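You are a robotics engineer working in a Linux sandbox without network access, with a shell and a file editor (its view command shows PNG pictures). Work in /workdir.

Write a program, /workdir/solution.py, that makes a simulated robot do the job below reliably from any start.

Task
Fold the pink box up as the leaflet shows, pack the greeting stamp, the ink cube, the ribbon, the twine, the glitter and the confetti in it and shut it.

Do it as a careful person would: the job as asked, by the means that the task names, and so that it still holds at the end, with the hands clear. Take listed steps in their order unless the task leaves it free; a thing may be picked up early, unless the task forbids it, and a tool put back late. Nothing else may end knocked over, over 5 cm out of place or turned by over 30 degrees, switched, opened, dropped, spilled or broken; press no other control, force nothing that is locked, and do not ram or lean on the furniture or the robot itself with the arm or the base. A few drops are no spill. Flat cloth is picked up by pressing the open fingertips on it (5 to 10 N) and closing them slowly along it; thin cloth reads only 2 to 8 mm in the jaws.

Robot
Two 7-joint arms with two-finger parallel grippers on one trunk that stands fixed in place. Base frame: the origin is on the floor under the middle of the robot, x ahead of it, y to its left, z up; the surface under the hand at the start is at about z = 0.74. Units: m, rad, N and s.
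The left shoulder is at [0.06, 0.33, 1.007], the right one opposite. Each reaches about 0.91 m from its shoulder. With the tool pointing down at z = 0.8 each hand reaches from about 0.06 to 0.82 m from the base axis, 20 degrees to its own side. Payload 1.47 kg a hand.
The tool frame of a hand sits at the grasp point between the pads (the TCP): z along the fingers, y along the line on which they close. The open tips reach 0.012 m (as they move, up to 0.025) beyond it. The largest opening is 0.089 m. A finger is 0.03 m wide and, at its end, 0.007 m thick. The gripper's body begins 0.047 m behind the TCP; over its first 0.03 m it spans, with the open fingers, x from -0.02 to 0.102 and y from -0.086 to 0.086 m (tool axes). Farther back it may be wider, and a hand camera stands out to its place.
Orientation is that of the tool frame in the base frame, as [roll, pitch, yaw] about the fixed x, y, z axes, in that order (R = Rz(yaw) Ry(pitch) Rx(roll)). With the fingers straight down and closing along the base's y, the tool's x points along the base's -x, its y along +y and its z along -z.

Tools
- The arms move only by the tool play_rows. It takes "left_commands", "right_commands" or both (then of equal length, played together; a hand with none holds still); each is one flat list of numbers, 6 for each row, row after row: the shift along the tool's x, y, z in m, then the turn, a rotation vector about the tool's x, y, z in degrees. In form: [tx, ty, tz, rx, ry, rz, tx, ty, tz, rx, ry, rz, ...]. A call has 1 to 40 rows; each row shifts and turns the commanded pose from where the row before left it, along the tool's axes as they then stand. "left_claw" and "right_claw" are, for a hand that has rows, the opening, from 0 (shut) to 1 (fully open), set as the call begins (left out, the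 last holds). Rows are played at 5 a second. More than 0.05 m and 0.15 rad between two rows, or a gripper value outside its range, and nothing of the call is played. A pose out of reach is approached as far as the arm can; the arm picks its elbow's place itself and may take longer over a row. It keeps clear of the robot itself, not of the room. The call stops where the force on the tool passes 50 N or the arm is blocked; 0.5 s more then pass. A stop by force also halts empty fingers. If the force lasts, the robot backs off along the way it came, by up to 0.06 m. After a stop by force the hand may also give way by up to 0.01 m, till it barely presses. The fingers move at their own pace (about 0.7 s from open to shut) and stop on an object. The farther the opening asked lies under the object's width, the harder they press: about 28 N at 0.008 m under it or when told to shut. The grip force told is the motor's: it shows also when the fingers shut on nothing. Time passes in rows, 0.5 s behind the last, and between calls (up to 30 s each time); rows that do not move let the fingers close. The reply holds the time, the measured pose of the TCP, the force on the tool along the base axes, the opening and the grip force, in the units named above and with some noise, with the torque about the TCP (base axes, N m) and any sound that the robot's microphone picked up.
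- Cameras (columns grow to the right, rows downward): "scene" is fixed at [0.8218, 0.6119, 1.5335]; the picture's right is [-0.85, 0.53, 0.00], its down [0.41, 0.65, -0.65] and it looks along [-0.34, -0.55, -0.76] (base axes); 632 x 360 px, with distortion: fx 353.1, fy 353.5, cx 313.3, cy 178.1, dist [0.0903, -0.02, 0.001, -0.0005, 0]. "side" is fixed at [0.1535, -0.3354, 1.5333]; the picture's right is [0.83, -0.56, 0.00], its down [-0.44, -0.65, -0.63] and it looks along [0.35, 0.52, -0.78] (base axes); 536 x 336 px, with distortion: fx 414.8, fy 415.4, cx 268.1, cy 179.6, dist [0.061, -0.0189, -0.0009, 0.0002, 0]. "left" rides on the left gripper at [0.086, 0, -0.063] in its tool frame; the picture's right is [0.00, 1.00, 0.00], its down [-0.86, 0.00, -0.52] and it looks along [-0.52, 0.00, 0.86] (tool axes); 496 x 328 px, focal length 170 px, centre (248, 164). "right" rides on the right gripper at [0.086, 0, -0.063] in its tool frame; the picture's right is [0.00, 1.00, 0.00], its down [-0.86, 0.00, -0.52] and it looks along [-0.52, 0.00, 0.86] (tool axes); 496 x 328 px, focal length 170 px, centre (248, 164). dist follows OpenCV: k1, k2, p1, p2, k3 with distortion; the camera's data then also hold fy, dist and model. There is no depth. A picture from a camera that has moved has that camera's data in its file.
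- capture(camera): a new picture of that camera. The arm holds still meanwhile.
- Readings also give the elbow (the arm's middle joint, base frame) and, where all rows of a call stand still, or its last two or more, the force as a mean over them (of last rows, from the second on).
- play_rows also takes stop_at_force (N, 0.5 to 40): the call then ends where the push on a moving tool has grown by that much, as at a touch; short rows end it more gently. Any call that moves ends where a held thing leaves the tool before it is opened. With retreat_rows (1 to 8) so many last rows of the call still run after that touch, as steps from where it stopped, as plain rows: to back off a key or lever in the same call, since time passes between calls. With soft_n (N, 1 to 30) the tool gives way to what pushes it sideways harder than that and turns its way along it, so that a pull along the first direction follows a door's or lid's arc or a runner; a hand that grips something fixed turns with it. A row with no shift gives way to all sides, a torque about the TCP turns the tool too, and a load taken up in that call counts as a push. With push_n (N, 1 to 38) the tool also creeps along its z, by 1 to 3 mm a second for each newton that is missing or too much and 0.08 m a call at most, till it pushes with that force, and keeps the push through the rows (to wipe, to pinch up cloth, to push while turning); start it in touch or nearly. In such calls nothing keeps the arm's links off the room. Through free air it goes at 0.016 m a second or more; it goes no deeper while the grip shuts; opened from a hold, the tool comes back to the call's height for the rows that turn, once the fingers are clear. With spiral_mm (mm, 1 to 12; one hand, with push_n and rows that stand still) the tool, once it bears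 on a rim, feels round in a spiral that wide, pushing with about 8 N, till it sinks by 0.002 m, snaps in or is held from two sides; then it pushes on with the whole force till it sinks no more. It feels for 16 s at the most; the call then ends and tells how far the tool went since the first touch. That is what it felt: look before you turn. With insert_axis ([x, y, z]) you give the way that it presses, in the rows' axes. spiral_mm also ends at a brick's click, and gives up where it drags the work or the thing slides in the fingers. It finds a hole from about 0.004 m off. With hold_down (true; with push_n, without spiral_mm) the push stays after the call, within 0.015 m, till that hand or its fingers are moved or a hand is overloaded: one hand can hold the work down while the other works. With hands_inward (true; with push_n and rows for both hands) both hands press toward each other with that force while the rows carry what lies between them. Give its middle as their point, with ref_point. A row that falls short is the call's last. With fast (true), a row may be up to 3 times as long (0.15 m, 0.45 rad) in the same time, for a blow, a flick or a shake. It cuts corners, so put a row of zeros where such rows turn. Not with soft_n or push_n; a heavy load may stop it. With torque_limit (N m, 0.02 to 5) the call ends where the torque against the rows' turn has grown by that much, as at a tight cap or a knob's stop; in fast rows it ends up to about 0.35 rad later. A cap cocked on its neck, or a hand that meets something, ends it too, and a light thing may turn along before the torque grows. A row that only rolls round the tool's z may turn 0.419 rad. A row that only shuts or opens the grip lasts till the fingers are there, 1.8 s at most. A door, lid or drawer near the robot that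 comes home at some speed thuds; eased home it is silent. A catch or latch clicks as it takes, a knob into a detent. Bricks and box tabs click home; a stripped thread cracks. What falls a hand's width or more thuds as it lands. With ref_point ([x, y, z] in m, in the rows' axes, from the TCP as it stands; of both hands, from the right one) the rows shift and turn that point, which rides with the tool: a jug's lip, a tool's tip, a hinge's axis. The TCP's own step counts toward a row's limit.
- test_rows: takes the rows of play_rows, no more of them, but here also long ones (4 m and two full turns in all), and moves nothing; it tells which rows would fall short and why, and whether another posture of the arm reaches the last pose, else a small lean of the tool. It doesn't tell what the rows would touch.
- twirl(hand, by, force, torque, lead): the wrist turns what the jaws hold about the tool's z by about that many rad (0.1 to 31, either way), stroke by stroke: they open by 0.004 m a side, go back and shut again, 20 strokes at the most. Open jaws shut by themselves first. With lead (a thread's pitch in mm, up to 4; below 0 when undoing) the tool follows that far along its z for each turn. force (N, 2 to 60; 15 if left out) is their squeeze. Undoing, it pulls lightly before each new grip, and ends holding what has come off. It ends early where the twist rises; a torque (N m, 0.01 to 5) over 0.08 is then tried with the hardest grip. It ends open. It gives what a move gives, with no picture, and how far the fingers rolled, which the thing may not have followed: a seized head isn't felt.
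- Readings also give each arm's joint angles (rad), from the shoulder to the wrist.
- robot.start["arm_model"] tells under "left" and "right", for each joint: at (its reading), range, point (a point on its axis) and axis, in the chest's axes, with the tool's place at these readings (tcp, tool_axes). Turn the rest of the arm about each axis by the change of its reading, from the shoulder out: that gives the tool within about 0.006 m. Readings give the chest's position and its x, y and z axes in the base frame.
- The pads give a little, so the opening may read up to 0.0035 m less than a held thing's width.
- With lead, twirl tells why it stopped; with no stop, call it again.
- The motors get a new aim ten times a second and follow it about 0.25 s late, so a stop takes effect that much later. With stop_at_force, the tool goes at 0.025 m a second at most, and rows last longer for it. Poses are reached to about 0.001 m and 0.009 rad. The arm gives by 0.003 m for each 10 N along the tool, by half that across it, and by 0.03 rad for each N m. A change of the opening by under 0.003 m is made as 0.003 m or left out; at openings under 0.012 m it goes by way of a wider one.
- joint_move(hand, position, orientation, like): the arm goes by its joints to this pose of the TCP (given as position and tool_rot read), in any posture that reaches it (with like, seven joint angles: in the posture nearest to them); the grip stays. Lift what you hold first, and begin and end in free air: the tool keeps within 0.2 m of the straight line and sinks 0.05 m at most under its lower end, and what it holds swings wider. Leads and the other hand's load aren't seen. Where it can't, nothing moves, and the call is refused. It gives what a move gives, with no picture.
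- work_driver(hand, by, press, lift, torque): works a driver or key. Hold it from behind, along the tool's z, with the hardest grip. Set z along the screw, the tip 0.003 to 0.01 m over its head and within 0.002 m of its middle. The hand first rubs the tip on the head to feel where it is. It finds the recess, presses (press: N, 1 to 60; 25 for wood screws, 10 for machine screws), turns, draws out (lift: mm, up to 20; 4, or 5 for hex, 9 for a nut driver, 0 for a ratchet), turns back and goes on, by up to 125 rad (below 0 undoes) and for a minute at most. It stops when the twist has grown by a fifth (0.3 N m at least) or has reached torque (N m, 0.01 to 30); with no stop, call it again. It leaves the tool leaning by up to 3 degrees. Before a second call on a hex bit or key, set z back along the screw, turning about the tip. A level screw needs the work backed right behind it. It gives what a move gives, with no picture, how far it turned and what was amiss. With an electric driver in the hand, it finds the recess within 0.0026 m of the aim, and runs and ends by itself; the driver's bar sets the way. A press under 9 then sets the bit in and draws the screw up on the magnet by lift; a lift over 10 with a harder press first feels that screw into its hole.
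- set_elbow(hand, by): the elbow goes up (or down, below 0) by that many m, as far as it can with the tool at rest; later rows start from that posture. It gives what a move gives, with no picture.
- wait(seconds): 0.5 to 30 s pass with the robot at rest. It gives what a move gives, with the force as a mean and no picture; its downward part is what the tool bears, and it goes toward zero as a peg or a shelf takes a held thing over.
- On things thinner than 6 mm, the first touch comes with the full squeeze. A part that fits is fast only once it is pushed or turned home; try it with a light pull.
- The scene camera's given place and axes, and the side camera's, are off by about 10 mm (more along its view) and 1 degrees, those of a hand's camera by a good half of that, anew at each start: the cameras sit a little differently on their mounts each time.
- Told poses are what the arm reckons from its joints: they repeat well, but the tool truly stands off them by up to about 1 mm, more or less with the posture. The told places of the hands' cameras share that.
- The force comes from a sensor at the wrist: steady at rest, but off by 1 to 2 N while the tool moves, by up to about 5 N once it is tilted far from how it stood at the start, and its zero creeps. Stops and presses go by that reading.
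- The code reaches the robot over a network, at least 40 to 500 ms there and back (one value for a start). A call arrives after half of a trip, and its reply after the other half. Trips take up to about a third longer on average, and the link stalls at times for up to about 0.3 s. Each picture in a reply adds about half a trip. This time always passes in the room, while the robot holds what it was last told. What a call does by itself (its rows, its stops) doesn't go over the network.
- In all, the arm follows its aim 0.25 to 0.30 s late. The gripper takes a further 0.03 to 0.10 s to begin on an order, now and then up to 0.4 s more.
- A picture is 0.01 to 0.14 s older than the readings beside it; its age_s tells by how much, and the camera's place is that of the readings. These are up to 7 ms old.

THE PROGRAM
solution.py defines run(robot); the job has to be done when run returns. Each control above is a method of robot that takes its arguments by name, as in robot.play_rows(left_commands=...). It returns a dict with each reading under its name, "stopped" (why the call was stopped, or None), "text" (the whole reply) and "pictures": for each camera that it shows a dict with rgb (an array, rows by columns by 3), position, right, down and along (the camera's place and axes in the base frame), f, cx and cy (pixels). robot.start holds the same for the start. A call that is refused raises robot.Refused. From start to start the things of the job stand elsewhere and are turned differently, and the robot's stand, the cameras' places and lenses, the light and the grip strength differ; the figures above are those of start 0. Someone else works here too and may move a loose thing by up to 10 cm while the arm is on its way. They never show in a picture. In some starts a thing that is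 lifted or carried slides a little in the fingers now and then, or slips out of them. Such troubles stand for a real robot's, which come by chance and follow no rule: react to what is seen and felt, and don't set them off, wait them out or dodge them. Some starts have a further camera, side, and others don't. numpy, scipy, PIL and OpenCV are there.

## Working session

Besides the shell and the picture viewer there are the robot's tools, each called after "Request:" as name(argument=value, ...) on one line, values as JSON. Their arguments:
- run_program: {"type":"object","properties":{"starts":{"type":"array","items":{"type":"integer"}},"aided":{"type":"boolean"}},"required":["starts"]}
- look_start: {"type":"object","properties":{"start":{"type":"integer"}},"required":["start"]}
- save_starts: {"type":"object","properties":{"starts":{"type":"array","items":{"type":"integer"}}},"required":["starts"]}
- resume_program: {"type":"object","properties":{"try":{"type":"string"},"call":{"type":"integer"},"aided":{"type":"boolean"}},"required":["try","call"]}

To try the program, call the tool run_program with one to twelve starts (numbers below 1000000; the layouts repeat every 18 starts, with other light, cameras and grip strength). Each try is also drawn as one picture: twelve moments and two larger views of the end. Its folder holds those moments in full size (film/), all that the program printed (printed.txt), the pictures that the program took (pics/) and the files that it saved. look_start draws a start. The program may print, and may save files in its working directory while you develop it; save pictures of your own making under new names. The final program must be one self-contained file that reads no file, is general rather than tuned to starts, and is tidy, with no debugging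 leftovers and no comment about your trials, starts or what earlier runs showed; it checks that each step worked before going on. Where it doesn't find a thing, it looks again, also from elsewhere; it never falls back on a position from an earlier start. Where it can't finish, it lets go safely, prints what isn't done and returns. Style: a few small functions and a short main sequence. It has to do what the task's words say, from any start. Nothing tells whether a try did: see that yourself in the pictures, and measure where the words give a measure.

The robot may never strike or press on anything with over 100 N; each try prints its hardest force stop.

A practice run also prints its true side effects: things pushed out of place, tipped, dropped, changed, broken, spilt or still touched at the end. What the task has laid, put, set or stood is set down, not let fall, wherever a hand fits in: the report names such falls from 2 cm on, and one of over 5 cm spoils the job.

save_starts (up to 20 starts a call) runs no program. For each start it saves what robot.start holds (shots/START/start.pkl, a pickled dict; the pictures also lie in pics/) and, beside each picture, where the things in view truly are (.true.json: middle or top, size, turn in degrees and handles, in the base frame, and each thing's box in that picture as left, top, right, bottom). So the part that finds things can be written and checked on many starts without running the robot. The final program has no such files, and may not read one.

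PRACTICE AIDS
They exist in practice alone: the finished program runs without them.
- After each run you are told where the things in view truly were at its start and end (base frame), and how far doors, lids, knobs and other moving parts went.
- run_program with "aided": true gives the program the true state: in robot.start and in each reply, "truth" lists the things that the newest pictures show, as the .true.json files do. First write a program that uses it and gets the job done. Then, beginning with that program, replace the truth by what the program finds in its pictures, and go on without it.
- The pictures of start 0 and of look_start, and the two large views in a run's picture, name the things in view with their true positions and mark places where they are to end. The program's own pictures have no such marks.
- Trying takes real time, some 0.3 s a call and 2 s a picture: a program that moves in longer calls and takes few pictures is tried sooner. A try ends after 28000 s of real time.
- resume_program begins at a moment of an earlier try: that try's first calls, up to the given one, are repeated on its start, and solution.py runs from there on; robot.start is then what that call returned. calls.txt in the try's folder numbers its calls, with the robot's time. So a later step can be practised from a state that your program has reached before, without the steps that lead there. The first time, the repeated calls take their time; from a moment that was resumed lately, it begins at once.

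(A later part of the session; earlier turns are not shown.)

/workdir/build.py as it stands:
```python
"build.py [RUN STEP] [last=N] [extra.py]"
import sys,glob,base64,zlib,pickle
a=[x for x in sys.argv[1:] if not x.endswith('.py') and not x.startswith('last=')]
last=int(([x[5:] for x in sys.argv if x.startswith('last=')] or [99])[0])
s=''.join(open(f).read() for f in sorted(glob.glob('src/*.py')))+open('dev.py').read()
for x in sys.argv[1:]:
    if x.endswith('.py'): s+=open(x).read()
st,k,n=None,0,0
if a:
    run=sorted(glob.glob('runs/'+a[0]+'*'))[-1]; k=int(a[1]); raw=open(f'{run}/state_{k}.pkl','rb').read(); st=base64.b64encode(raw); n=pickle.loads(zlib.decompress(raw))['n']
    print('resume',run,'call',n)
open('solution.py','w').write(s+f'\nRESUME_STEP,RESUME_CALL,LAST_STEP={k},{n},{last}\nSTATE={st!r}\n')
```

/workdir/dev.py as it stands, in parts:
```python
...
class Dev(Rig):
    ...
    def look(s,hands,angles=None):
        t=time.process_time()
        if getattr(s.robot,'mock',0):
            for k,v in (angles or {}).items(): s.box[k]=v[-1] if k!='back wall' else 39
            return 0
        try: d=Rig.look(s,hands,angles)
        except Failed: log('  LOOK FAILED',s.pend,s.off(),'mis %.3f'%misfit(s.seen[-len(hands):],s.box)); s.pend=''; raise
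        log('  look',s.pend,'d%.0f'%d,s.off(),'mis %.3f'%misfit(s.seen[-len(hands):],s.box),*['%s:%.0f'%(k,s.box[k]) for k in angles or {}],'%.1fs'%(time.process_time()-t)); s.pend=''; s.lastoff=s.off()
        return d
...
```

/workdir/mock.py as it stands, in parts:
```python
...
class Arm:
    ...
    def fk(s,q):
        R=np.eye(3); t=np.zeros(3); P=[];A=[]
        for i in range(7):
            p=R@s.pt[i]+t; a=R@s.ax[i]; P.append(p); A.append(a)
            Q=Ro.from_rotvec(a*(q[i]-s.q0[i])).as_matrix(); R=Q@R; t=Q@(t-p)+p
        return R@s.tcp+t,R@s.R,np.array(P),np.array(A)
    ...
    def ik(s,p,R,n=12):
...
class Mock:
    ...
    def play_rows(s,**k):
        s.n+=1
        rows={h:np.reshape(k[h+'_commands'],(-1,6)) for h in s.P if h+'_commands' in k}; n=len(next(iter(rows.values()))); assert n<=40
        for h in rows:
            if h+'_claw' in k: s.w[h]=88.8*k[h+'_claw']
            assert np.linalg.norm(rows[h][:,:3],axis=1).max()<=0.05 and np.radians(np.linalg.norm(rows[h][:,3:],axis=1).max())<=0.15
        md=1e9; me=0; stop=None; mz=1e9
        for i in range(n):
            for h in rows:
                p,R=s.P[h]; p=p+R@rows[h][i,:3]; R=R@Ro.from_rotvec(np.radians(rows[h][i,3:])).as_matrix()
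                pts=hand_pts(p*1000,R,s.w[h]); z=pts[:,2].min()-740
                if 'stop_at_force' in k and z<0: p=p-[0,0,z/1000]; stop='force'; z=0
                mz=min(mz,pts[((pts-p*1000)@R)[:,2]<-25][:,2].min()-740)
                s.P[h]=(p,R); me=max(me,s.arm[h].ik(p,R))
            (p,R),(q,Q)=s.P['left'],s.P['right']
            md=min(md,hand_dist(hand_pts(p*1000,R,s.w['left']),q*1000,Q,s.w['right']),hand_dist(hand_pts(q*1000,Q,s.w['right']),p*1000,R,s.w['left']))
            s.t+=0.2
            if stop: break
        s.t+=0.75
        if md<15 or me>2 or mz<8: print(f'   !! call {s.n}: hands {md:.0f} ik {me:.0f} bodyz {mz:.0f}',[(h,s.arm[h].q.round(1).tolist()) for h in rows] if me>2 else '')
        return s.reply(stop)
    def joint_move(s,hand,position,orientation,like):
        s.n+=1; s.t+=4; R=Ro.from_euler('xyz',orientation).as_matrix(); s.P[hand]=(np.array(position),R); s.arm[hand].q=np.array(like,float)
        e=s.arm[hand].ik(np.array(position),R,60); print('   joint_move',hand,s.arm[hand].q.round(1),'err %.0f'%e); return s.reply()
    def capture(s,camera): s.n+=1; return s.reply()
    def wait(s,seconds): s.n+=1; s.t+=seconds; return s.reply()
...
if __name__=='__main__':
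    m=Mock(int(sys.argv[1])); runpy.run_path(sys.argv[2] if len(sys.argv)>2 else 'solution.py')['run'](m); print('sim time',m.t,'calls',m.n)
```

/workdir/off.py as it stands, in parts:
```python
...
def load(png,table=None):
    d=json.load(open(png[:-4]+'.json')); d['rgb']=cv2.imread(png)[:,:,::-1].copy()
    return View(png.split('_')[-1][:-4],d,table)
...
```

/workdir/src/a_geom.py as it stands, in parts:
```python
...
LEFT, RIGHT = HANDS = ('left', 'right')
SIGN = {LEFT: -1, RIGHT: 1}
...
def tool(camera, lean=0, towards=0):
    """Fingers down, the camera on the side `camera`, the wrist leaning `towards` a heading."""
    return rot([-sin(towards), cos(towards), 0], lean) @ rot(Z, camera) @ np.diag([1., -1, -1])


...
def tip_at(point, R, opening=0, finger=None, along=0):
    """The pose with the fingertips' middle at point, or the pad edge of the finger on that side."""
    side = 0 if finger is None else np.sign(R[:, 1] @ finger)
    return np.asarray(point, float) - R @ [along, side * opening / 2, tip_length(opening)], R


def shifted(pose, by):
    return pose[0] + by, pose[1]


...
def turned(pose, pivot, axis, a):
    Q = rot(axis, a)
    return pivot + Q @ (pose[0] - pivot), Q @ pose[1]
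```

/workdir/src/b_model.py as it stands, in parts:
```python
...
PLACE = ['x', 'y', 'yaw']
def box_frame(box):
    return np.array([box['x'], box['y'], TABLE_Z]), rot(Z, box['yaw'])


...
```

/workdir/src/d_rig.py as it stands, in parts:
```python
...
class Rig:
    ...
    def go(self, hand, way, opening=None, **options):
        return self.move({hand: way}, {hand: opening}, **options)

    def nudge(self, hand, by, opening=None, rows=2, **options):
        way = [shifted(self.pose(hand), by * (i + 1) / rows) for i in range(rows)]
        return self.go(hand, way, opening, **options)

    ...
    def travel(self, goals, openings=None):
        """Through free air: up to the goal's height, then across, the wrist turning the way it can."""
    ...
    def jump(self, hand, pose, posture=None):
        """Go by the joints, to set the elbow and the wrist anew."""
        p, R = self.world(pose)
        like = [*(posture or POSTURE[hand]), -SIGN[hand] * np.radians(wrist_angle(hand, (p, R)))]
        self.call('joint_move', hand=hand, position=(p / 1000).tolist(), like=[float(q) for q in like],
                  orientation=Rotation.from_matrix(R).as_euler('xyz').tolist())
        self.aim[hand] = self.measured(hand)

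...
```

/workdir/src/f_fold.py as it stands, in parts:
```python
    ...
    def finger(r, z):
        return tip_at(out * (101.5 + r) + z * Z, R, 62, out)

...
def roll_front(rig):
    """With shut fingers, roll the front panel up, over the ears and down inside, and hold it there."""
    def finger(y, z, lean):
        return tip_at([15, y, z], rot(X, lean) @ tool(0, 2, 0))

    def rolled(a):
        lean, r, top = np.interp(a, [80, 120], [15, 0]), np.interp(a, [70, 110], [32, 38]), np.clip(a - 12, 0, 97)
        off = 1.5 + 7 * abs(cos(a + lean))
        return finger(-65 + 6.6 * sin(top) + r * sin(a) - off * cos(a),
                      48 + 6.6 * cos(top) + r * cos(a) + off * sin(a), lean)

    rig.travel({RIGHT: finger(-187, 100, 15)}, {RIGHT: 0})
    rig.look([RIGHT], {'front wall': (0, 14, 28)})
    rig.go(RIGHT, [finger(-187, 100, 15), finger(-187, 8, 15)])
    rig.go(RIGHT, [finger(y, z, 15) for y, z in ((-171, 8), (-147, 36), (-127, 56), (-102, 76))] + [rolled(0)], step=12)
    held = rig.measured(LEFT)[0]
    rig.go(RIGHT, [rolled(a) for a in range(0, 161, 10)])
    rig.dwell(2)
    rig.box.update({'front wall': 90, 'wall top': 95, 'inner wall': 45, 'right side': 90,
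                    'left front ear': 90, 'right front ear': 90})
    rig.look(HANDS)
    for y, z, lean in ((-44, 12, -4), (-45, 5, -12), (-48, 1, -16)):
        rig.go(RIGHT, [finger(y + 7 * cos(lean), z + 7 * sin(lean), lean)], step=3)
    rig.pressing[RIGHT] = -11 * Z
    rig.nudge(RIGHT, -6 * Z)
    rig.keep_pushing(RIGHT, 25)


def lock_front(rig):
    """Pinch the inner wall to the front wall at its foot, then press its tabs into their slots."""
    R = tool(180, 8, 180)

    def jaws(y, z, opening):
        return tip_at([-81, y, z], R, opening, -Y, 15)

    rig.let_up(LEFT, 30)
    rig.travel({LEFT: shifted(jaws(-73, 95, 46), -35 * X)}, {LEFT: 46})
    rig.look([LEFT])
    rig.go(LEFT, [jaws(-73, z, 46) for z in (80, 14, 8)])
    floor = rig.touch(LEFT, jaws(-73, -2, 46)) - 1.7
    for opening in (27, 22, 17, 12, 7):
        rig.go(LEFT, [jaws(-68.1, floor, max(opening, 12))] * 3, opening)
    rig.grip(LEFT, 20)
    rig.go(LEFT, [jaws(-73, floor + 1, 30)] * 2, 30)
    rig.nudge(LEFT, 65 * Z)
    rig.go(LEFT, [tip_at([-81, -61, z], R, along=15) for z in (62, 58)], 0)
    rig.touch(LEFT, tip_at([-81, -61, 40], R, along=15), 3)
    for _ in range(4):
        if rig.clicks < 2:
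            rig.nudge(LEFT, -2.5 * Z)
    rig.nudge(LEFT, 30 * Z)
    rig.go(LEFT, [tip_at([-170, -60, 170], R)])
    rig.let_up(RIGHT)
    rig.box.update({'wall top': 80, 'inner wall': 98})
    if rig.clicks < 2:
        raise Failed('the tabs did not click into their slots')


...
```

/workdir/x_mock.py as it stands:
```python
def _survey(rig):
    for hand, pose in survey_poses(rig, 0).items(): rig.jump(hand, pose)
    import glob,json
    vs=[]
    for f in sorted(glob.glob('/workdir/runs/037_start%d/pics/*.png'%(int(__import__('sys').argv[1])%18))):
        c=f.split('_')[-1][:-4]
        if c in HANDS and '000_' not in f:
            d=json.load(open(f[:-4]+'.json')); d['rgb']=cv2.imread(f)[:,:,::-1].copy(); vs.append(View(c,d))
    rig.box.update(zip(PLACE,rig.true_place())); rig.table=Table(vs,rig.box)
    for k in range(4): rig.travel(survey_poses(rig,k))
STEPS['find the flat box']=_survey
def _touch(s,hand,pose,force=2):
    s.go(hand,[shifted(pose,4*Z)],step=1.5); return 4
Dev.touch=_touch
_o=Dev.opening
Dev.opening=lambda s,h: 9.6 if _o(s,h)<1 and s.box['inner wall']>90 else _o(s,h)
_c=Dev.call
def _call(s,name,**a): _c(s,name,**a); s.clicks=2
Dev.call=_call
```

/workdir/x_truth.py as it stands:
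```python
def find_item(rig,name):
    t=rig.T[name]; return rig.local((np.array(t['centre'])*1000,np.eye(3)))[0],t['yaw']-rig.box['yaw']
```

Request:
run_program(starts=[22], aided=true)

```text
start 22: the program ran to its end; ended at 207 s after 101 calls; force stops 1, the hardest at 50 N; side effects: swap box is still touched; swap box inner is still touched; picture: runs/038_start22/film.png
truly, at the start (base frame, m): pink box middle [0.463, 0.192, 0.741], turned -88.0 degrees; greeting stamp middle [0.481, -0.356, 0.757], turned 9.0 degrees; pink box inside top [0.465, 0.192, 0.743], turned -88.0 degrees; ink cube middle [0.571, -0.346, 0.757], turned -5.0 degrees; ribbon middle [0.472, -0.178, 0.757], turned -6.0 degrees; twine middle [0.564, -0.173, 0.757], turned 12.0 degrees; glitter middle [0.474, -0.268, 0.757], turned 10.0 degrees; confetti middle [0.566, -0.263, 0.757], turned -4.0 degrees; pink box right side middle [0.468, 0.067, 0.741], turned to 0.0 degrees (shut 90.0, open 0.0); pink box right back ear middle [0.557, 0.07, 0.741], turned to 0.0 degrees (shut 90.0, open 0.0); pink box back wall middle [0.554, 0.195, 0.741], turned to -0.0 degrees (shut 90.0, open 0.0); pink box right front ear middle [0.375, 0.064, 0.741], turned to -0.0 degrees (shut 90.0, open 0.0); pink box front wall middle [0.373, 0.189, 0.741], turned to -0.0 degrees (shut 90.0, open 0.0); pink box right lid wing middle [0.645, 0.084, 0.741], turned to 0.0 degrees (shut 90.0, open 0.0); pink box wall top middle [0.346, 0.188, 0.741], turned to -0.0 degrees (shut 90.0, open 0.0); pink box lid middle [0.639, 0.198, 0.741], turned to -0.0 degrees (shut 90.0, open 0.0)
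truly, at the end (base frame, m): pink box middle [0.459, 0.192, 0.741], turned -87.0 degrees; greeting stamp middle [0.481, -0.356, 0.757], turned 9.0 degrees; pink box inside top [0.461, 0.192, 0.743], turned -87.0 degrees; ink cube middle [0.571, -0.346, 0.757], turned -5.0 degrees; ribbon middle [0.472, -0.178, 0.757], turned -6.0 degrees; twine middle [0.564, -0.173, 0.757], turned 12.0 degrees; glitter middle [0.474, -0.268, 0.757], turned 10.0 degrees; confetti middle [0.566, -0.263, 0.757], turned -4.0 degrees; pink box inner wall middle [0.411, 0.189, 0.769], turned to 52.3 degrees (shut 90.0, open 0.0); pink box front wall middle [0.392, 0.189, 0.765], turned to 88.2 degrees (shut 90.0, open 0.0); pink box wall top middle [0.395, 0.189, 0.788], turned to 93.8 degrees (shut 90.0, open 0.0); pink box left front ear middle [0.393, 0.261, 0.765], turned to 89.5 degrees (shut 90.0, open 0.0); pink box right front ear middle [0.399, 0.116, 0.765], turned to 89.5 degrees (shut 90.0, open 0.0); pink box left side middle [0.455, 0.293, 0.765], turned to 89.6 degrees (shut 90.0, open 0.0); pink box right side middle [0.464, 0.09, 0.765], turned to 89.5 degrees (shut 90.0, open 0.0); pink box right back ear middle [0.526, 0.119, 0.765], turned to 90.7 degrees (shut 90.0, open 0.0)
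truly, parts that move: pink box right side turns from 90 (shut) to 0 (open) degrees: 0 at the start, 0 to 133.1 on the way, 89.5 at the end; pink box right back ear turns from 90 (shut) to 0 (open) degrees: 0 at the start, -0.2 to 172 on the way, 90.7 at the end; pink box back wall turns from 90 (shut) to 0 (open) degrees: -0 at the start, -0.1 to 1.1 on the way, 0.4 at the end; pink box right front ear turns from 90 (shut) to 0 (open) degrees: -0 at the start, -0 to 101.2 on the way, 89.5 at the end; pink box front wall turns from 90 (shut) to 0 (open) degrees: -0 at the start, -0 to 90.5 on the way, 88.2 at the end; pink box right lid wing turns from 90 (shut) to 0 (open) degrees: 0 at the start, 0 to 0 on the way, 0 at the end; pink box wall top turns from 90 (shut) to 0 (open) degrees: -0 at the start, -0 to 98.5 on the way, 93.8 at the end; pink box lid turns from 90 (shut) to 0 (open) degrees: -0 at the start, -0 to -0 on the way, -0 at the end
FAILED 6 lock the front wall a move was stopped (stopped in row 5 (right hand): the force on the tool passed its limit at 50 N (the readings are from after the stop) (hand on the other arm); the commanded pose is now the measured one) call 98
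```

```bash
cd /workdir; cat runs/038_start22/log.txt; ls runs/038_start22
```

```text
== 0 find the flat box (call 0, t=0) at 0,0,0 [463,192|-88]
1 L 400,300,368 q-0.0,-0.4,0.1,2.0,0.0,1.6,-2.7 [463,192|-88]
2 R 399,-50,348 q0.2,-0.1,0.4,1.8,0.1,1.5,-2.5
3 L 400,300,368 R 401,-50,347
6 L 450,219,248 R 501,-150,248
9 L 550,321,267 R 520,0,267
12 L 500,399,318 R 480,60,209
== 1 move it into place (call 14, t=24) at 465,192,-88 [0,-2|0]
== 2 fold the left side (call 14, t=24) at 465,192,-88 [0,-2|0]
15 L -130,0,142 q-0.2,-0.1,0.3,2.4,0.0,0.9,0.0 R 47,0,113 w0 q0.6,0.5,0.2,1.8,0.1,0.7,2.2 [0,-2|0]
16 R 49,0,12
17 R 48,1,7 [0,-1|0] STOP
18 R 49,0,7 e-5,4,12 F-3,3,12 [0,-2|0]
19 R 49,0,7 e-5,4,12 F4,-4,30
20 L -125,0,8 w62
21 L -125,-1,3 STOP
22 L -117,1,2 e-5,1,0 F-10,0,1
23 L -95,1,41 e-4,1,3 F-9,-2,7 ls=57
24 L -42,1,34 F-3,0,1 ls=134
25 wait
26 L -105,1,83 ls=75
27 L -120,1,123
28 L -160,106,8 w49
29 L -94,58,8 w49 lbe=121 ls=81
30 L -90,50,8 w26 lbe=139 ls=89
31 L -95,45,8 F-2,2,0 w17 lbe=156
32 L -99,43,8 F-2,2,0 w8 lbe=171
33 L -92,46,8 w23 lbe=147
34 L -96,87,8 w49 lbe=90 ls=76
35 L -96,88,77
36 L -159,-104,8 w49 [0,-1|0]
37 L -88,-72,8 w49 lfe=104 ls=82
38 L -115,-111,8 w49 lfe=52 ls=75
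39 L -115,-111,78
40 R 48,1,7 e0,0,-3 F4,-3,11
41 R 49,0,26 e1,-1,-9
42 R 47,0,86
43 L -129,0,132
== 3 fold the right side (call 43, t=89) at 465,192,-88 [0,-1|0]
44 L -48,1,114 w0 R 128,1,130
45 L -47,0,12
46 L -47,0,7 STOP
47 L -47,0,6 e1,5,12 F1,-1,23
48 L -47,0,6 e1,5,12 F2,-4,28
49 R 125,-1,8 w62
50 R 125,-1,3 STOP
51 R 115,1,3 e4,1,0 F7,-3,4
52 R 96,3,40 e6,3,2 F10,-2,6 rs=53 [-1,0|0]
53 R 42,1,33 F3,0,0 rs=133
54 wait
55 R 104,1,82 rs=75
56 R 121,1,121
57 R 159,107,8 w49
58 R 93,59,8 w49 rbe=123 rs=82
59 R 90,51,7 w26 rbe=142 rs=87
60 R 94,45,7 w17 rbe=159
61 R 98,44,8 e-1,3,0 F-2,3,0 w8 rbe=172
62 R 92,47,7 w22 rbe=151
63 R 95,88,8 w49 rbe=91 rs=75
64 R 95,87,78
65 R 159,-104,8 w49
66 R 88,-72,9 w49 rfe=101 rs=83
67 R 115,-111,9 w49 rfe=51 rs=75
68 R 115,-111,78
69 L -48,0,7 e0,0,-3 [-1,-1|0]
70 L -47,0,33
71 L -48,-1,92
72 R 130,1,131
== 4 start the front crease (call 72, t=150) at 465,192,-88 [-1,-1|0]
73 L -105,-2,114 w36 R 105,-2,114 w36 q0.5,0.8,0.3,1.2,0.0,1.5,0.7
74 L -106,-3,14 R 106,-2,15
75 L -102,-3,13 w12 R 103,-3,14 w12 ls=84 rs=84 [1,0|0]
76 L -102,-3,8 STOP
77 L -101,-3,9 w3 R 102,-2,14 w3 ls=90 rs=90
78 L -102,-3,10 F-1,1,4 q-0.5,1.2,1.1,1.5,2.3,-1.4,-2.4 R 102,-1,17 e0,2,3 F0,0,4 q1.1,1.0,-0.7,1.2,0.8,1.5,0.3 fw=16 lfe=80 rfe=81 [0,1|0 t1]
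79 R 102,-2,15 w40 rfe=51 rs=75
80 R 102,-3,105 [1,1|0 t1]
81 L -101,-2,8 e0,1,12 F0,-5,26 [0,1|0]
82 L -101,-2,8 e0,1,12 F-2,-4,29 [0,2|0]
== 5 roll the front wall over (call 82, t=171) at 465,192,-88 [0,2|0]
83 R 16,-187,99 w0 q2.3,0.7,-1.2,2.0,0.5,0.8,2.4 [1,2|0]
84 R 14,-186,8
85 R 14,-73,86 fw=87 iw=5 lfe=90 rfe=89 wt=6 [1,3|0 t1]
86 R 13,-31,22 e-1,6,8 F-1,5,8 q1.5,0.9,-0.8,1.5,0.7,1.0,2.1 fw=90 iw=50 rs=90 wt=98 [1,3|0]
87 wait
88 R 14,-31,17 e-1,6,6 F0,3,6 iw=53
89 R 14,-33,9 e-1,5,6 F-1,4,6 iw=59
90 R 14,-33,7 e0,8,8 F0,6,8
91 R 14,-32,4 e-1,9,11 F1,6,13 [1,2|0]
92 R 14,-33,3 e-1,8,10 F5,2,24
== 6 lock the front wall (call 92, t=194) at 465,192,-88 [1,2|0]
93 L -102,-4,8 e-1,-1,-4 F0,4,-6 [0,1|1]
94 L -102,-4,8 e0,-1,-3 w30
95 L -101,-4,35 [-1,1|1]
96 L -102,-4,96
97 L -102,-51,98 w46 q-0.9,0.4,1.1,2.1,2.8,-0.9,-1.2
98 L -66,-49,56 [0,0|1] STOP stopped in row 5 (right hand): the force on the tool passed its limit  left hand out of reach, approached as far as the arm can: row 4 (row 4: the arm would meet the other arm; short by 0.028 m and 0.0 the left forearm leant on something, up to 20 N
FAILED Failed('a move was stopped (stopped in row 5 (right hand): the force on the tool passed its limit at 50 N (the readings are from after the stop) (hand on the other arm); the commanded pose is now the measured one)') 
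calls.txt
film
film.png
log.txt
pics
printed.txt
shots.pkl
solution.py
state_0.pkl
state_1.pkl
state_2.pkl
state_3.pkl
state_4.pkl
state_5.pkl
state_6.pkl
```

```bash
cd /workdir; sed -i "s/getattr(s.robot,'mock',0)/getattr(type(s.robot),'mock',0)/" dev.py; ls runs/038_start22/pics runs/038_start22/film | tail -32; python3 - <<'E'
import cv2,glob,numpy as np
fs=sorted(glob.glob('runs/038_start22/pics/*scene.png'))[-1:]+sorted(glob.glob('runs/038_start22/film/*'))[-3:]
ims=[cv2.resize(cv2.imread(f),(632,360)) for f in fs]
cv2.imwrite('v/a.png',np.vstack([np.hstack(ims[:2]),np.hstack(ims[2:])]))
import pickle
m=pickle.load(open('shots/22/start.pkl','rb'))['arm_model']
print(m['left']['range']); print(m['right']['range'])
E
```

```text
runs/038_start22/pics:
000_left.json
000_left.png
000_right.json
000_right.png
000_scene.json
000_scene.png
000_side.json
000_side.png
005_left.json
005_left.png
006_right.json
006_right.png
009_left.json
009_left.png
010_right.json
010_right.png
012_left.json
012_left.png
013_right.json
013_right.png
016_left.json
016_left.png
017_right.json
017_right.png
126_scene.json
126_scene.png
127_left.json
127_left.png
128_right.json
128_right.png
[[-3.05433, 3.05433], [-2.02458, 2.05949], [-3.05433, 3.05433], [-0.05236, 3.15905], [-3.05433, 3.05433], [-1.65806, 3.10669], [-3.05433, 3.05433]]
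[[-3.05433, 3.05433], [-2.02458, 2.05949], [-3.05433, 3.05433], [-0.05236, 3.15905], [-3.05433, 3.05433], [-1.65806, 3.10669], [-3.05433, 3.05433]]
```

View /workdir/v/a.png

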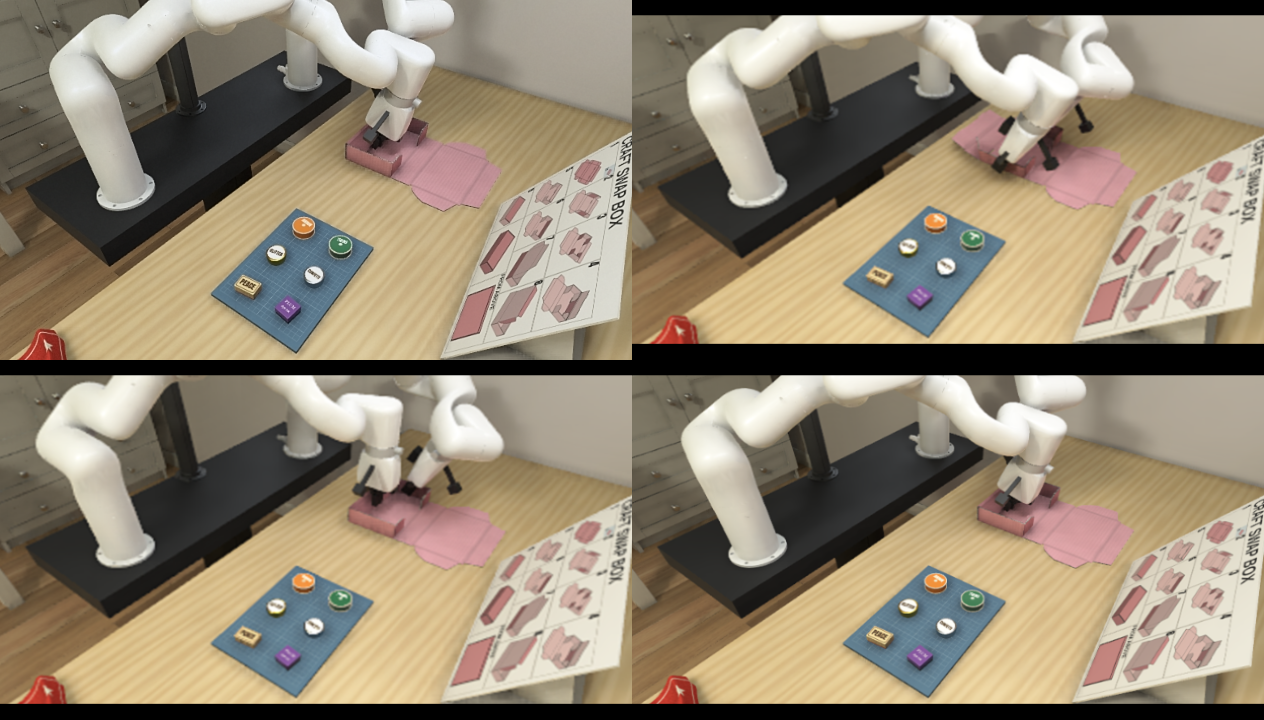

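```bash
cd /workdir; cat > t8.py <<'E'
exec(open('off.py').read()); exec(open('src/f_fold.py').read())
from mock import Arm
S=pickle.load(open('shots/22/start.pkl','rb'))
def sim(hand,q0,place=(463,192,-88),verbose=False,way=None):
    arm=Arm(S['arm_model'][hand],np.array(S['chest position'])); arm.q=np.array(q0,float)
    o,B=box_frame(dict(zip(PLACE,place))); s=SIGN[hand]
    R=tool(90,22,90); g=tip_at([s*101.5,-3,10],R,3)
    def held(flare,pitch,lift=3):
        f=turned(g,np.array([s*101.5,0,1.5]),Y,s*flare); return shifted(turned(f,np.array([0,-66.6,1.5]),X,pitch),lift*Z)
    way=way or [(0, 0), (7, 0), (14, 0), (21, 3), *((28, a) for a in range(7, 43, 7)), (25, 49), (21, 55), (14, 55),(7, 55), (0, 55), *((0, a) for a in range(49, 0, -7)), (0, 0, 0)]
    p,R=held(0,0,100); arm.ik((o+B@p)/1000,B@R,60); out=[arm.q.copy()]; el=[]
    for w in [(0,0,60),(0,0,30)]+way:
        p,R=held(*w); e=arm.ik((o+B@p)/1000,B@R); out.append(arm.q.copy()); P=arm.fk(arm.q)[2]; el.append(P[3]*1000)
        if verbose: print(w,arm.q.round(2),P[3]*1000,'%.0f'%e)
    return np.array(out),np.array(el)
if __name__=='__main__':
    for q in ([-0.2,-0.1,0.3,2.4,0,0.9,0],[0.6,0.3,-0.6,2.2,0.3,0.8,0],[1.0,0.5,-1.0,2.2,0.6,0.9,0],[1.4,0.8,-1.2,2.2,0.9,1.2,0],[-0.8,0.4,0.9,2.2,-0.5,0.9,0]):
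        o,el=sim(LEFT,q); print(o[0].round(1),o[3].round(1),o[-1].round(1),'min q6 %.2f'%np.abs(o[:,5]).min(),'elbow',el[0],el[-1],el[:,1].max())
    for q in ([0.5,0.8,0.3,1.2,0,1.5,0.7],[0,0.9,0.9,1.4,-0.6,1.0,1.0],[-0.3,1.2,1.2,1.4,-1.0,1.3,1.0]):
        o,el=sim(RIGHT,q); print(o[0].round(1),o[3].round(1),o[-1].round(1),'min q6 %.2f'%np.abs(o[:,5]).min(),'elbow',el[0],el[-1])
E
python3 t8.py
```

```text
[-0.2  0.2  0.3  2.  -0.   1.3  0.1] [-0.2  0.4  0.3  2.1 -0.1  1.   0.2] [-0.5  1.2  1.1  1.5  2.3 -1.4 -2.4] min q6 0.01 elbow [ 191.2  342.  1273.8] [ 329.4  424.9 1090.7] 444.1861446658068
[ 0.6  0.3 -0.6  2.   0.2  1.3 -0. ] [ 0.6  0.5 -0.5  2.1  0.3  1.1 -0.1] [-0.5  1.2  1.1  1.5  2.3 -1.4 -2.4] min q6 0.00 elbow [ 187.   274.7 1270.4] [ 329.4  425.4 1090.2] 445.19510486253785
[ 1.   0.4 -1.   2.   0.3  1.3 -0.2] [ 0.9  0.6 -0.9  2.1  0.5  1.1 -0.3] [-0.5  1.2  1.1  1.5  2.3 -1.4 -2.4] min q6 0.01 elbow [ 185.1  223.1 1255. ] [ 329.4  425.3 1090.2] 445.1103605999191
[ 1.2  0.6 -1.3  2.   0.6  1.4 -0.4] [ 1.1  0.8 -1.1  2.1  0.7  1.3 -0.4] [ 2.6 -1.3 -2.   1.5  2.2 -1.5 -2.4] min q6 0.05 elbow [ 184.9  165.  1220.9] [ 329.7  434.6 1077.2] 485.73857549187113
[-0.8  0.3  0.9  2.  -0.2  1.3  0.3] [-0.7  0.5  0.8  2.1 -0.4  1.1  0.4] [-2.2 -0.6  2.2  2.1  0.6  1.2 -0.3] min q6 0.00 elbow [ 196.5  403.  1261.2] [ 210.6  192.5 1223.7] 484.6553709303644
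[0.5 0.8 0.3 1.2 0.  1.5 0.7] [0.5 0.9 0.3 1.3 0.  1.3 0.7] [ 1.1  1.  -0.7  1.2  0.8  1.5  0.3] min q6 0.05 elbow [ 270.4 -195.7 1169.1] [ 205.4  -98.8 1125.2]
[ 0.2  1.   0.9  1.2 -0.4  1.5  1. ] [ 0.2  1.1  0.9  1.3 -0.5  1.4  1. ] [ 0.4  0.9  0.5  1.3 -0.2  1.3  0.8] min q6 0.02 elbow [ 315.3 -244.1 1133.6] [ 296.3 -207.6 1140.3]
[ 0.1  1.2  1.3  1.2 -0.7  1.7  1.1] [ 0.1  1.3  1.2  1.2 -0.8  1.5  1.1] [ 0.1  1.3  1.2  1.2 -0.8  1.5  1.1] min q6 0.53 elbow [ 337.2 -263.8 1092.9] [ 343.7 -264.1 1068.5]
```

```bash
cd /workdir; cat > t9.py <<'E'
exec(open('t8.py').read().split("if __name__")[0])
np.set_printoptions(precision=1)
sim(LEFT,[-0.2,-0.1,0.3,2.4,0,0.9,0],verbose=True)
for q in ([-0.9,0.7,1.2,2.0,-0.6,1.3,0.3],[-0.9,1.0,1.4,2.0,-0.9,1.4,0.3],[-0.9,1.3,1.5,2.0,-1.2,1.6,0.3],[1.3,0.9,-1.4,2,0.9,1.5,-.4],[1.3,1.2,-1.5,2,1.2,1.6,-.4]):
    o,el=sim(LEFT,q); print(o[0].round(1),o[3].round(1),o[-1].round(1),'min q6 %.2f'%np.abs(o[:,5]).min(),'elbow',el[0],el[-1],el[:,1].max())
E
python3 t9.py
```

```text
(0, 0, 60) [-0.2  0.3  0.3  2.1 -0.   1.2  0.1] [ 191.2  342.  1273.8] 0
(0, 0, 30) [-0.2  0.3  0.3  2.1 -0.1  1.1  0.1] [ 206.3  344.6 1265.7] 0
(0, 0) [-0.2  0.4  0.3  2.1 -0.1  1.   0.2] [ 220.9  346.9 1256.8] 0
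(7, 0) [-0.3  0.4  0.3  2.1  0.   1.   0. ] [ 219.1  358.1 1256.9] 0
(14, 0) [-0.3  0.4  0.3  2.1  0.1  1.  -0.1] [ 219.7  370.  1254.9] 0
(21, 3) [-0.4  0.4  0.3  2.2  0.2  1.  -0.3] [ 210.8  379.5 1258.7] 0
(28, 7) [-0.5  0.4  0.4  2.2  0.3  1.  -0.5] [ 201.3  388.  1262.4] 0
(28, 14) [-0.6  0.3  0.4  2.3  0.4  0.8 -0.6] [ 175.9  376.6 1277.1] 0
(28, 21) [-0.6  0.2  0.5  2.4  0.6  0.8 -0.7] [ 151.   362.7 1288.4] 0
(28, 28) [-0.6  0.1  0.5  2.5  0.7  0.7 -0.9] [ 127.4  346.8 1296.4] 0
(28, 35) [-0.6 -0.   0.5  2.6  0.9  0.6 -1.1] [ 105.5  330.4 1301.1] 0
(28, 42) [-0.6 -0.1  0.5  2.7  1.2  0.6 -1.4] [  85.3  315.9 1303.2] 0
(25, 49) [-0.5 -0.2  0.5  2.8  1.5  0.5 -1.6] [  61.3  300.1 1303.1] 0
(21, 55) [-0.5 -0.3  0.6  2.9  1.8  0.4 -1.8] [  41.7  288.9 1301.2] 0
(14, 55) [-0.4 -0.3  0.7  2.8  2.   0.2 -1.8] [  40.6  285.  1300.5] 0
(7, 55) [-0.5 -0.2  0.8  2.8  2.2  0.1 -1.9] [  50.3  279.3 1300.1] 0
(0, 55) [-0.8 -0.3  1.3  2.7  2.4 -0.  -1.9] [  54.4  248.2 1293.1] 0
(0, 49) [-0.8 -0.1  1.2  2.6  2.3 -0.2 -1.9] [  96.5  297.3 1300.5] 0
(0, 42) [-0.9  0.2  1.2  2.5  2.3 -0.4 -2. ] [ 146.4  355.7 1290.6] 0
(0, 35) [-0.8  0.4  1.2  2.3  2.2 -0.6 -2. ] [ 191.4  402.2 1264. ] 0
(0, 28) [-0.8  0.6  1.2  2.2  2.2 -0.8 -2.1] [ 229.4  429.4 1230.6] 0
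(0, 21) [-0.7  0.8  1.2  2.   2.2 -1.  -2.2] [ 261.2  442.  1195.5] 0
(0, 14) [-0.7  0.9  1.1  1.8  2.3 -1.1 -2.3] [ 288.   444.2 1160.5] 0
(0, 7) [-0.6  1.1  1.1  1.7  2.3 -1.3 -2.4] [ 310.4  438.2 1126. ] 0
(0, 0, 0) [-0.5  1.2  1.1  1.5  2.3 -1.4 -2.4] [ 329.4  424.9 1090.7] 0
[-1.   0.6  1.3  2.  -0.4  1.4  0.5] [-0.9  0.7  1.1  2.1 -0.6  1.2  0.6] [-2.2 -0.6  2.2  2.1  0.6  1.2 -0.3] min q6 0.06 elbow [ 203.1  459.3 1233.7] [ 210.5  190.9 1222.8] 550.1109281823677
[-1.1  0.8  1.5  2.  -0.7  1.5  0.7] [-1.   1.   1.3  2.  -0.8  1.3  0.7] [-1.   1.   1.3  2.  -0.8  1.4  0.7] min q6 0.35 elbow [ 212.1  513.2 1185.5] [ 231.2  522.8 1155.6] 601.6797700225558
[-1.1  1.1  1.6  2.  -0.9  1.7  0.8] [-1.1  1.2  1.4  2.  -1.   1.6  0.8] [-1.1  1.2  1.4  2.  -1.   1.5  0.8] min q6 0.76 elbow [ 223.9  553.6 1115.4] [ 233.   555.4 1095.5] 625.8118464702582
[ 1.3  0.9 -1.5  2.   0.7  1.6 -0.5] [ 1.2  1.  -1.3  2.   0.9  1.4 -0.5] [ 1.1  0.8 -1.2  2.   0.8  1.3 -0.5] min q6 0.44 elbow [ 187.1  123.6 1179.7] [ 206.4  144.2 1187.5] 193.85240913667707
[ 1.3  1.1 -1.6  1.9  0.9  1.8 -0.6] [ 1.2  1.2 -1.4  2.   1.1  1.6 -0.6] [ 1.2  1.  -1.3  2.   0.9  1.4 -0.6] min q6 0.74 elbow [ 192.6   90.  1122.7] [ 203.6  109.8 1146.6] 143.85992770052525
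```

```bash
cd /workdir; python3 - <<'E'
s=open('src/f_fold.py').read()
s=s.replace("""    rig.travel({LEFT: shifted(jaws(-73, 95, 46), -35 * X)}, {LEFT: 46})
    rig.look([LEFT])
""","""    rig.nudge(LEFT, [-100, -40, 110] * np.ones(3))
    rig.jump(LEFT, shifted(jaws(-73, 200, 46), -110 * X))
    rig.go(LEFT, [shifted(jaws(-73, 95, 46), -15 * X)], 46)
    rig.look([LEFT])
""")
s=s.replace("""    rig.travel({RIGHT: finger(-187, 100, 15)}, {RIGHT: 0})
""","""    rig.nudge(RIGHT, 50 * X + 60 * Z)
    rig.jump(RIGHT, tip_at([130, -120, 170], tool(0)))
    rig.go(RIGHT, [finger(-187, 100, 15)], 0)
""")
open('src/f_fold.py','w').write(s)
s=open('mock.py').read()
s=s.replace("md=1e9; me=0;","md=1e9; ma=1e9; m6=9; me=0;")
s=s.replace("            s.t+=0.2\n","""            s.t+=0.2
            L=[]
            for h in s.P:
                x,Q,P,A=s.arm[h].fk(s.arm[h].q); w=P[4]+A[4]*((P[5]-P[4])@A[4]); f=P[6]+A[6]*((x-P[6])@A[6]-0.27)
                pl=np.array([P[1],P[3],w-A[4]*0.2,w,f,x-Q[:,2]*0.15])*1000; L.append(np.vstack([np.linspace(a,b,8) for a,b in zip(pl,pl[1:])]))
                if h in rows: m6=min(m6,s.arm[h].q[5])
                if h=='left': s.wall=max(getattr(s,'wall',0),L[-1][:,1].max())
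            ma=min(ma,np.linalg.norm(L[0][:,None]-L[1],axis=2).min()-100)
""")
s=s.replace("if md<15 or me>2 or mz<8: print(f'   !! call {s.n}: hands {md:.0f}","if md<15 or me>2 or mz<8 or ma<25 or 0<m6<0.15: print(f'   !! call {s.n}: arms {ma:.0f} q6 {m6:.2f} hands {md:.0f}")
s=s.replace("print('sim time',m.t,'calls',m.n)","print('sim time %.0f'%m.t,'calls',m.n,'wall %.0f'%m.wall)")
open('mock.py','w').write(s)
E
python3 build.py x_truth.py x_mock.py; python3 mock.py 22; grep -o "^[0-9]* .*q[-0-9.,]*" log.txt | cut -c1-120; python3 build.py 038 2 x_truth.py
```

```text
   joint_move left [-0.3 -0.5  0.3  2.   0.1  1.6 -2.8] err 0
   joint_move right [-0.3 -0.2  0.9  1.8  0.2  1.5 -2.6] err 0
   !! call 70: arms -20 q6 -1.43 hands 99 ik 0 bodyz 31 
   joint_move right [-0.1  0.1  1.   2.  -0.1  1.   2.6] err 0
   !! call 83: arms 24 q6 1.05 hands 25 ik 0 bodyz 49 
   !! call 84: arms 13 q6 1.21 hands 25 ik 0 bodyz 41 
   !! call 85: arms 12 q6 1.24 hands 25 ik 0 bodyz 35 
   !! call 86: arms 12 q6 1.24 hands 25 ik 0 bodyz 35 
   !! call 87: arms 10 q6 -1.41 hands 25 ik 0 bodyz 27 
   !! call 88: arms 10 q6 -1.41 hands 25 ik 0 bodyz 37 
   !! call 89: arms 7 q6 -1.44 hands 23 ik 0 bodyz 49 
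   !! call 90: arms 8 q6 -1.53 hands 18 ik 0 bodyz 92 
   joint_move left [-0.5 -0.4  0.3  2.4  0.3  1.1  1.2] err 0
   !! call 93: arms 24 q6 0.77 hands 33 ik 0 bodyz 143 
   !! call 94: arms 8 q6 0.42 hands 17 ik 0 bodyz 56 
   !! call 95: arms 24 q6 0.39 hands 16 ik 0 bodyz 50 
   !! call 103: arms 12 q6 0.54 hands 17 ik 0 bodyz 91 
   !! call 104: arms 11 q6 0.63 hands 17 ik 0 bodyz 113 
   !! call 105: arms 11 q6 0.57 hands 17 ik 0 bodyz 99 
   !! call 106: arms 11 q6 0.63 hands 17 ik 0 bodyz 114 
   joint_move left [-0.4 -0.4  0.2  2.5  0.6  1.1 -2. ] err 0
   !! call 242: arms 21 q6 1.37 hands 38 ik 0 bodyz 70 
   !! call 243: arms 20 q6 1.36 hands 40 ik 0 bodyz 60 
   !! call 244: arms 20 q6 1.35 hands 40 ik 0 bodyz 54 
DONE
sim time 491 calls 258 wall 465
1 L 400,300,368 q-0.3,-0.5,0.3,2.0,0.1,1.6,-2.8
2 R 400,-50,348 q-0.3,-0.2,0.9,1.8,0.2,1.5,-2.6
6 L -207,44,318 R 133,12,208 q0.3,0.4,0.5,1.6,-0.2,1.2,2.3
7 L -130,0,142 q-0.4,-0.1,0.4,2.4,0.1,0.9,-0.0
8 R 48,0,12 q0.5,0.7,0.4,1.8,-0.1,0.5,2.3
65 L -106,-3,114 w36 R 105,-3,114 w36 q0.4,0.8,0.5,1.2,-0.1,1.5,0.8
70 L -102,-3,6 q-0.5,1.2,1.1,1.5,2.3,-1.4,-2.4 R 102,-3,14 q1.1,1.0,-0.6,1.2,0.7,1.4,0.3
76 R 130,-120,170 q-0.1,0.1,1.0,2.0,-0.1,1.0,2.6
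77 R 15,-187,100 w0 q1.2,0.3,0.1,2.0,-0.4,0.7,3.0
79 R 15,-73,87 q1.7,0.6,-0.7,1.8,0.3,0.7,2.4
85 R 15,-41,-7 q1.2,1.0,-0.5,1.2,0.7,1.2,2.1
92 L -176,-50,201 q-0.5,-0.4,0.3,2.4,0.3,1.1,1.2
94 L -66,-50,10 q-0.4,0.0,0.5,2.7,0.3,0.4,1.5
107 L -170,-60,170 q-0.5,-0.4,0.3,2.5,0.3,1.1,1.2
111 R 160,-60,169 q1.6,0.2,-0.9,2.0,0.2,1.0,2.2
114 L -31,-63,16 q-0.2,0.0,0.4,2.7,0.9,0.5,-2.2
117 L -30,77,132 q-0.2,1.3,0.3,0.9,0.5,2.4,-0.9
119 L -30,-9,108 q-0.3,0.4,0.3,2.0,0.4,1.5,-1.5
123 L -30,192,114 w10 q-0.1,0.3,0.2,2.0,0.3,0.9,1.5 R 150,195,129 q1.0,0.8,-0.6,1.2,0.5,1.3,0.3
140 L -150,195,129 R 9,170,113 w10 q0.5,0.8,0.3,1.3,0.3,0.8,-2.7
167 L -100,200,199 R 190,-60,169 q-0.4,-0.2,1.2,2.2,0.3,1.0,-2.6
168 L -77,39,172 w40 q-0.5,0.3,0.4,1.9,0.3,1.6,-1.5
171 L -30,-63,15 q-0.3,-0.2,0.5,2.9,1.1,0.6,-2.3
175 L -200,60,200 q-0.9,-0.3,0.6,2.3,0.4,1.2,-0.4
176 R 452,54,178 w89 q-0.3,-0.1,0.5,2.2,0.0,1.0,-3.0
184 R 65,-15,85 q0.3,0.5,0.7,1.8,-0.4,0.9,-1.3
191 R 536,129,123 w58 q-1.0,0.4,1.1,2.0,-0.5,1.0,-2.8
196 R -4,27,85 q0.3,1.0,1.0,1.4,-0.8,1.3,-1.8
202 R 362,42,125 w72 q-1.1,0.7,1.6,2.2,-0.8,1.1,-2.3
207 R -59,-22,84 q0.4,1.0,1.1,1.3,-0.9,1.3,-1.7
213 R 363,134,125 w72 q-0.8,0.8,1.4,1.9,-0.9,1.2,-2.3
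218 R 59,27,84 q0.0,1.0,1.2,1.6,-0.9,1.3,-1.8
224 R 452,38,124 w64 q-1.4,0.9,1.7,2.3,-1.0,1.3,-2.3
229 R 63,-22,84 q-0.1,1.0,1.3,1.8,-1.0,1.2,-1.7
235 R 453,130,124 w64 q-1.1,1.0,1.5,1.9,-1.0,1.4,-2.4
240 R -63,27,84 q0.5,1.2,1.2,1.0,-1.1,1.5,-1.8
246 L 0,260,186 w69 q-0.0,1.0,0.6,0.7,-0.4,1.8,2.0 R 0,-88,123 w10 q0.2,0.8,1.3,1.9,-1.3,1.3,-1.2
249 L 0,89,129 q-0.3,0.7,0.7,1.5,-0.2,1.7,2.1
258 L 0,100,196 q-0.5,0.0,0.8,2.1,-0.0,1.1,2.0
resume runs/038_start22 call 14
```

```bash
cd /workdir; python3 - <<'E'
s=open('src/f_fold.py').read()
s=s.replace("""    rig.nudge(RIGHT, 50 * X + 60 * Z)
    rig.jump(RIGHT, tip_at([130, -120, 170], tool(0)))
    rig.go(RIGHT, [finger(-187, 100, 15)], 0)
""","""    rig.travel({RIGHT: finger(-187, 100, 15)}, {RIGHT: 0})
""")
open('src/f_fold.py','w').write(s)
E
python3 build.py 038 2 x_truth.py; sed -n 12,16p runs/038_start22/calls.txt
```

```text
resume runs/038_start22 call 14
12 23.5 s play_rows
13 23.7 s capture
14 24.2 s capture
15 34.1 s play_rows
16 35.9 s play_rows
```

Request:
resume_program(try="038_start22", call=14, aided=true)

```text
start 22: the program ran to its end; ended at 49 s after 16 calls; force stops 1, the hardest at 50 N; side effects: swap box is still touched; swap box left side is still touched; picture: runs/039_start22/film.png
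truly, at the start (base frame, m): pink box middle [0.463, 0.192, 0.741], turned -88.0 degrees; greeting stamp middle [0.481, -0.356, 0.757], turned 9.0 degrees; pink box inside top [0.465, 0.192, 0.743], turned -88.0 degrees; ink cube middle [0.571, -0.346, 0.757], turned -5.0 degrees; ribbon middle [0.472, -0.178, 0.757], turned -6.0 degrees; twine middle [0.564, -0.173, 0.757], turned 12.0 degrees; glitter middle [0.474, -0.268, 0.757], turned 10.0 degrees; confetti middle [0.566, -0.263, 0.757], turned -4.0 degrees; pink box right side middle [0.468, 0.067, 0.741], turned to 0.0 degrees (shut 90.0, open 0.0); pink box right back ear middle [0.557, 0.07, 0.741], turned to 0.0 degrees (shut 90.0, open 0.0); pink box back wall middle [0.554, 0.195, 0.741], turned to -0.0 degrees (shut 90.0, open 0.0); pink box right front ear middle [0.375, 0.064, 0.741], turned to -0.0 degrees (shut 90.0, open 0.0); pink box front wall middle [0.373, 0.189, 0.741], turned to -0.0 degrees (shut 90.0, open 0.0); pink box right lid wing middle [0.645, 0.084, 0.741], turned to 0.0 degrees (shut 90.0, open 0.0); pink box wall top middle [0.346, 0.188, 0.741], turned to -0.0 degrees (shut 90.0, open 0.0); pink box lid middle [0.639, 0.198, 0.741], turned to -0.0 degrees (shut 90.0, open 0.0)
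truly, at the end (base frame, m): pink box middle [0.465, 0.19, 0.742], turned -88.0 degrees; greeting stamp middle [0.481, -0.356, 0.757], turned 9.0 degrees; pink box inside top [0.467, 0.19, 0.744], turned -88.0 degrees; ink cube middle [0.571, -0.346, 0.757], turned -5.0 degrees; ribbon middle [0.472, -0.178, 0.757], turned -6.0 degrees; twine middle [0.564, -0.173, 0.757], turned 12.0 degrees; glitter middle [0.474, -0.268, 0.757], turned 10.0 degrees; confetti middle [0.566, -0.263, 0.757], turned -4.0 degrees; pink box left side middle [0.462, 0.292, 0.767], turned to 87.6 degrees (shut 90.0, open 0.0); pink box right side middle [0.469, 0.065, 0.742], turned to 1.4 degrees (shut 90.0, open 0.0); pink box left back ear middle [0.552, 0.295, 0.767], turned to 0.0 degrees (shut 90.0, open 0.0); pink box left front ear middle [0.37, 0.29, 0.767], turned to -0.0 degrees (shut 90.0, open 0.0); pink box back wall middle [0.555, 0.193, 0.742], turned to 0.0 degrees (shut 90.0, open 0.0); pink box front wall middle [0.375, 0.188, 0.742], turned to 0.0 degrees (shut 90.0, open 0.0); pink box right back ear middle [0.558, 0.068, 0.742], turned to 0.1 degrees (shut 90.0, open 0.0); pink box right front ear middle [0.376, 0.063, 0.742], turned to 0.0 degrees (shut 90.0, open 0.0)
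truly, parts that move: pink box right side turns from 90 (shut) to 0 (open) degrees: 0 at the start, 0 to 1.4 on the way, 1.4 at the end; pink box right back ear turns from 90 (shut) to 0 (open) degrees: 0 at the start, 0 to 0.1 on the way, 0.1 at the end; pink box back wall turns from 90 (shut) to 0 (open) degrees: -0 at the start, -0 to 0.1 on the way, 0 at the end; pink box right front ear turns from 90 (shut) to 0 (open) degrees: -0 at the start, -0 to -0 on the way, 0 at the end; pink box front wall turns from 90 (shut) to 0 (open) degrees: -0 at the start, -0 to -0 on the way, 0 at the end; pink box right lid wing turns from 90 (shut) to 0 (open) degrees: 0 at the start, 0 to 0 on the way, 0 at the end; pink box wall top turns from 90 (shut) to 0 (open) degrees: -0 at the start, -0 to -0 on the way, -0 at the end; pink box lid turns from 90 (shut) to 0 (open) degrees: -0 at the start, -0 to -0 on the way, -0 at the end
FAILED 2 fold the left side a move was stopped (stopped in row 4 (left hand): the force on the tool passed its limit at 50 N (the readings are from after the stop); the commanded pose is now the measured one) call 27
```

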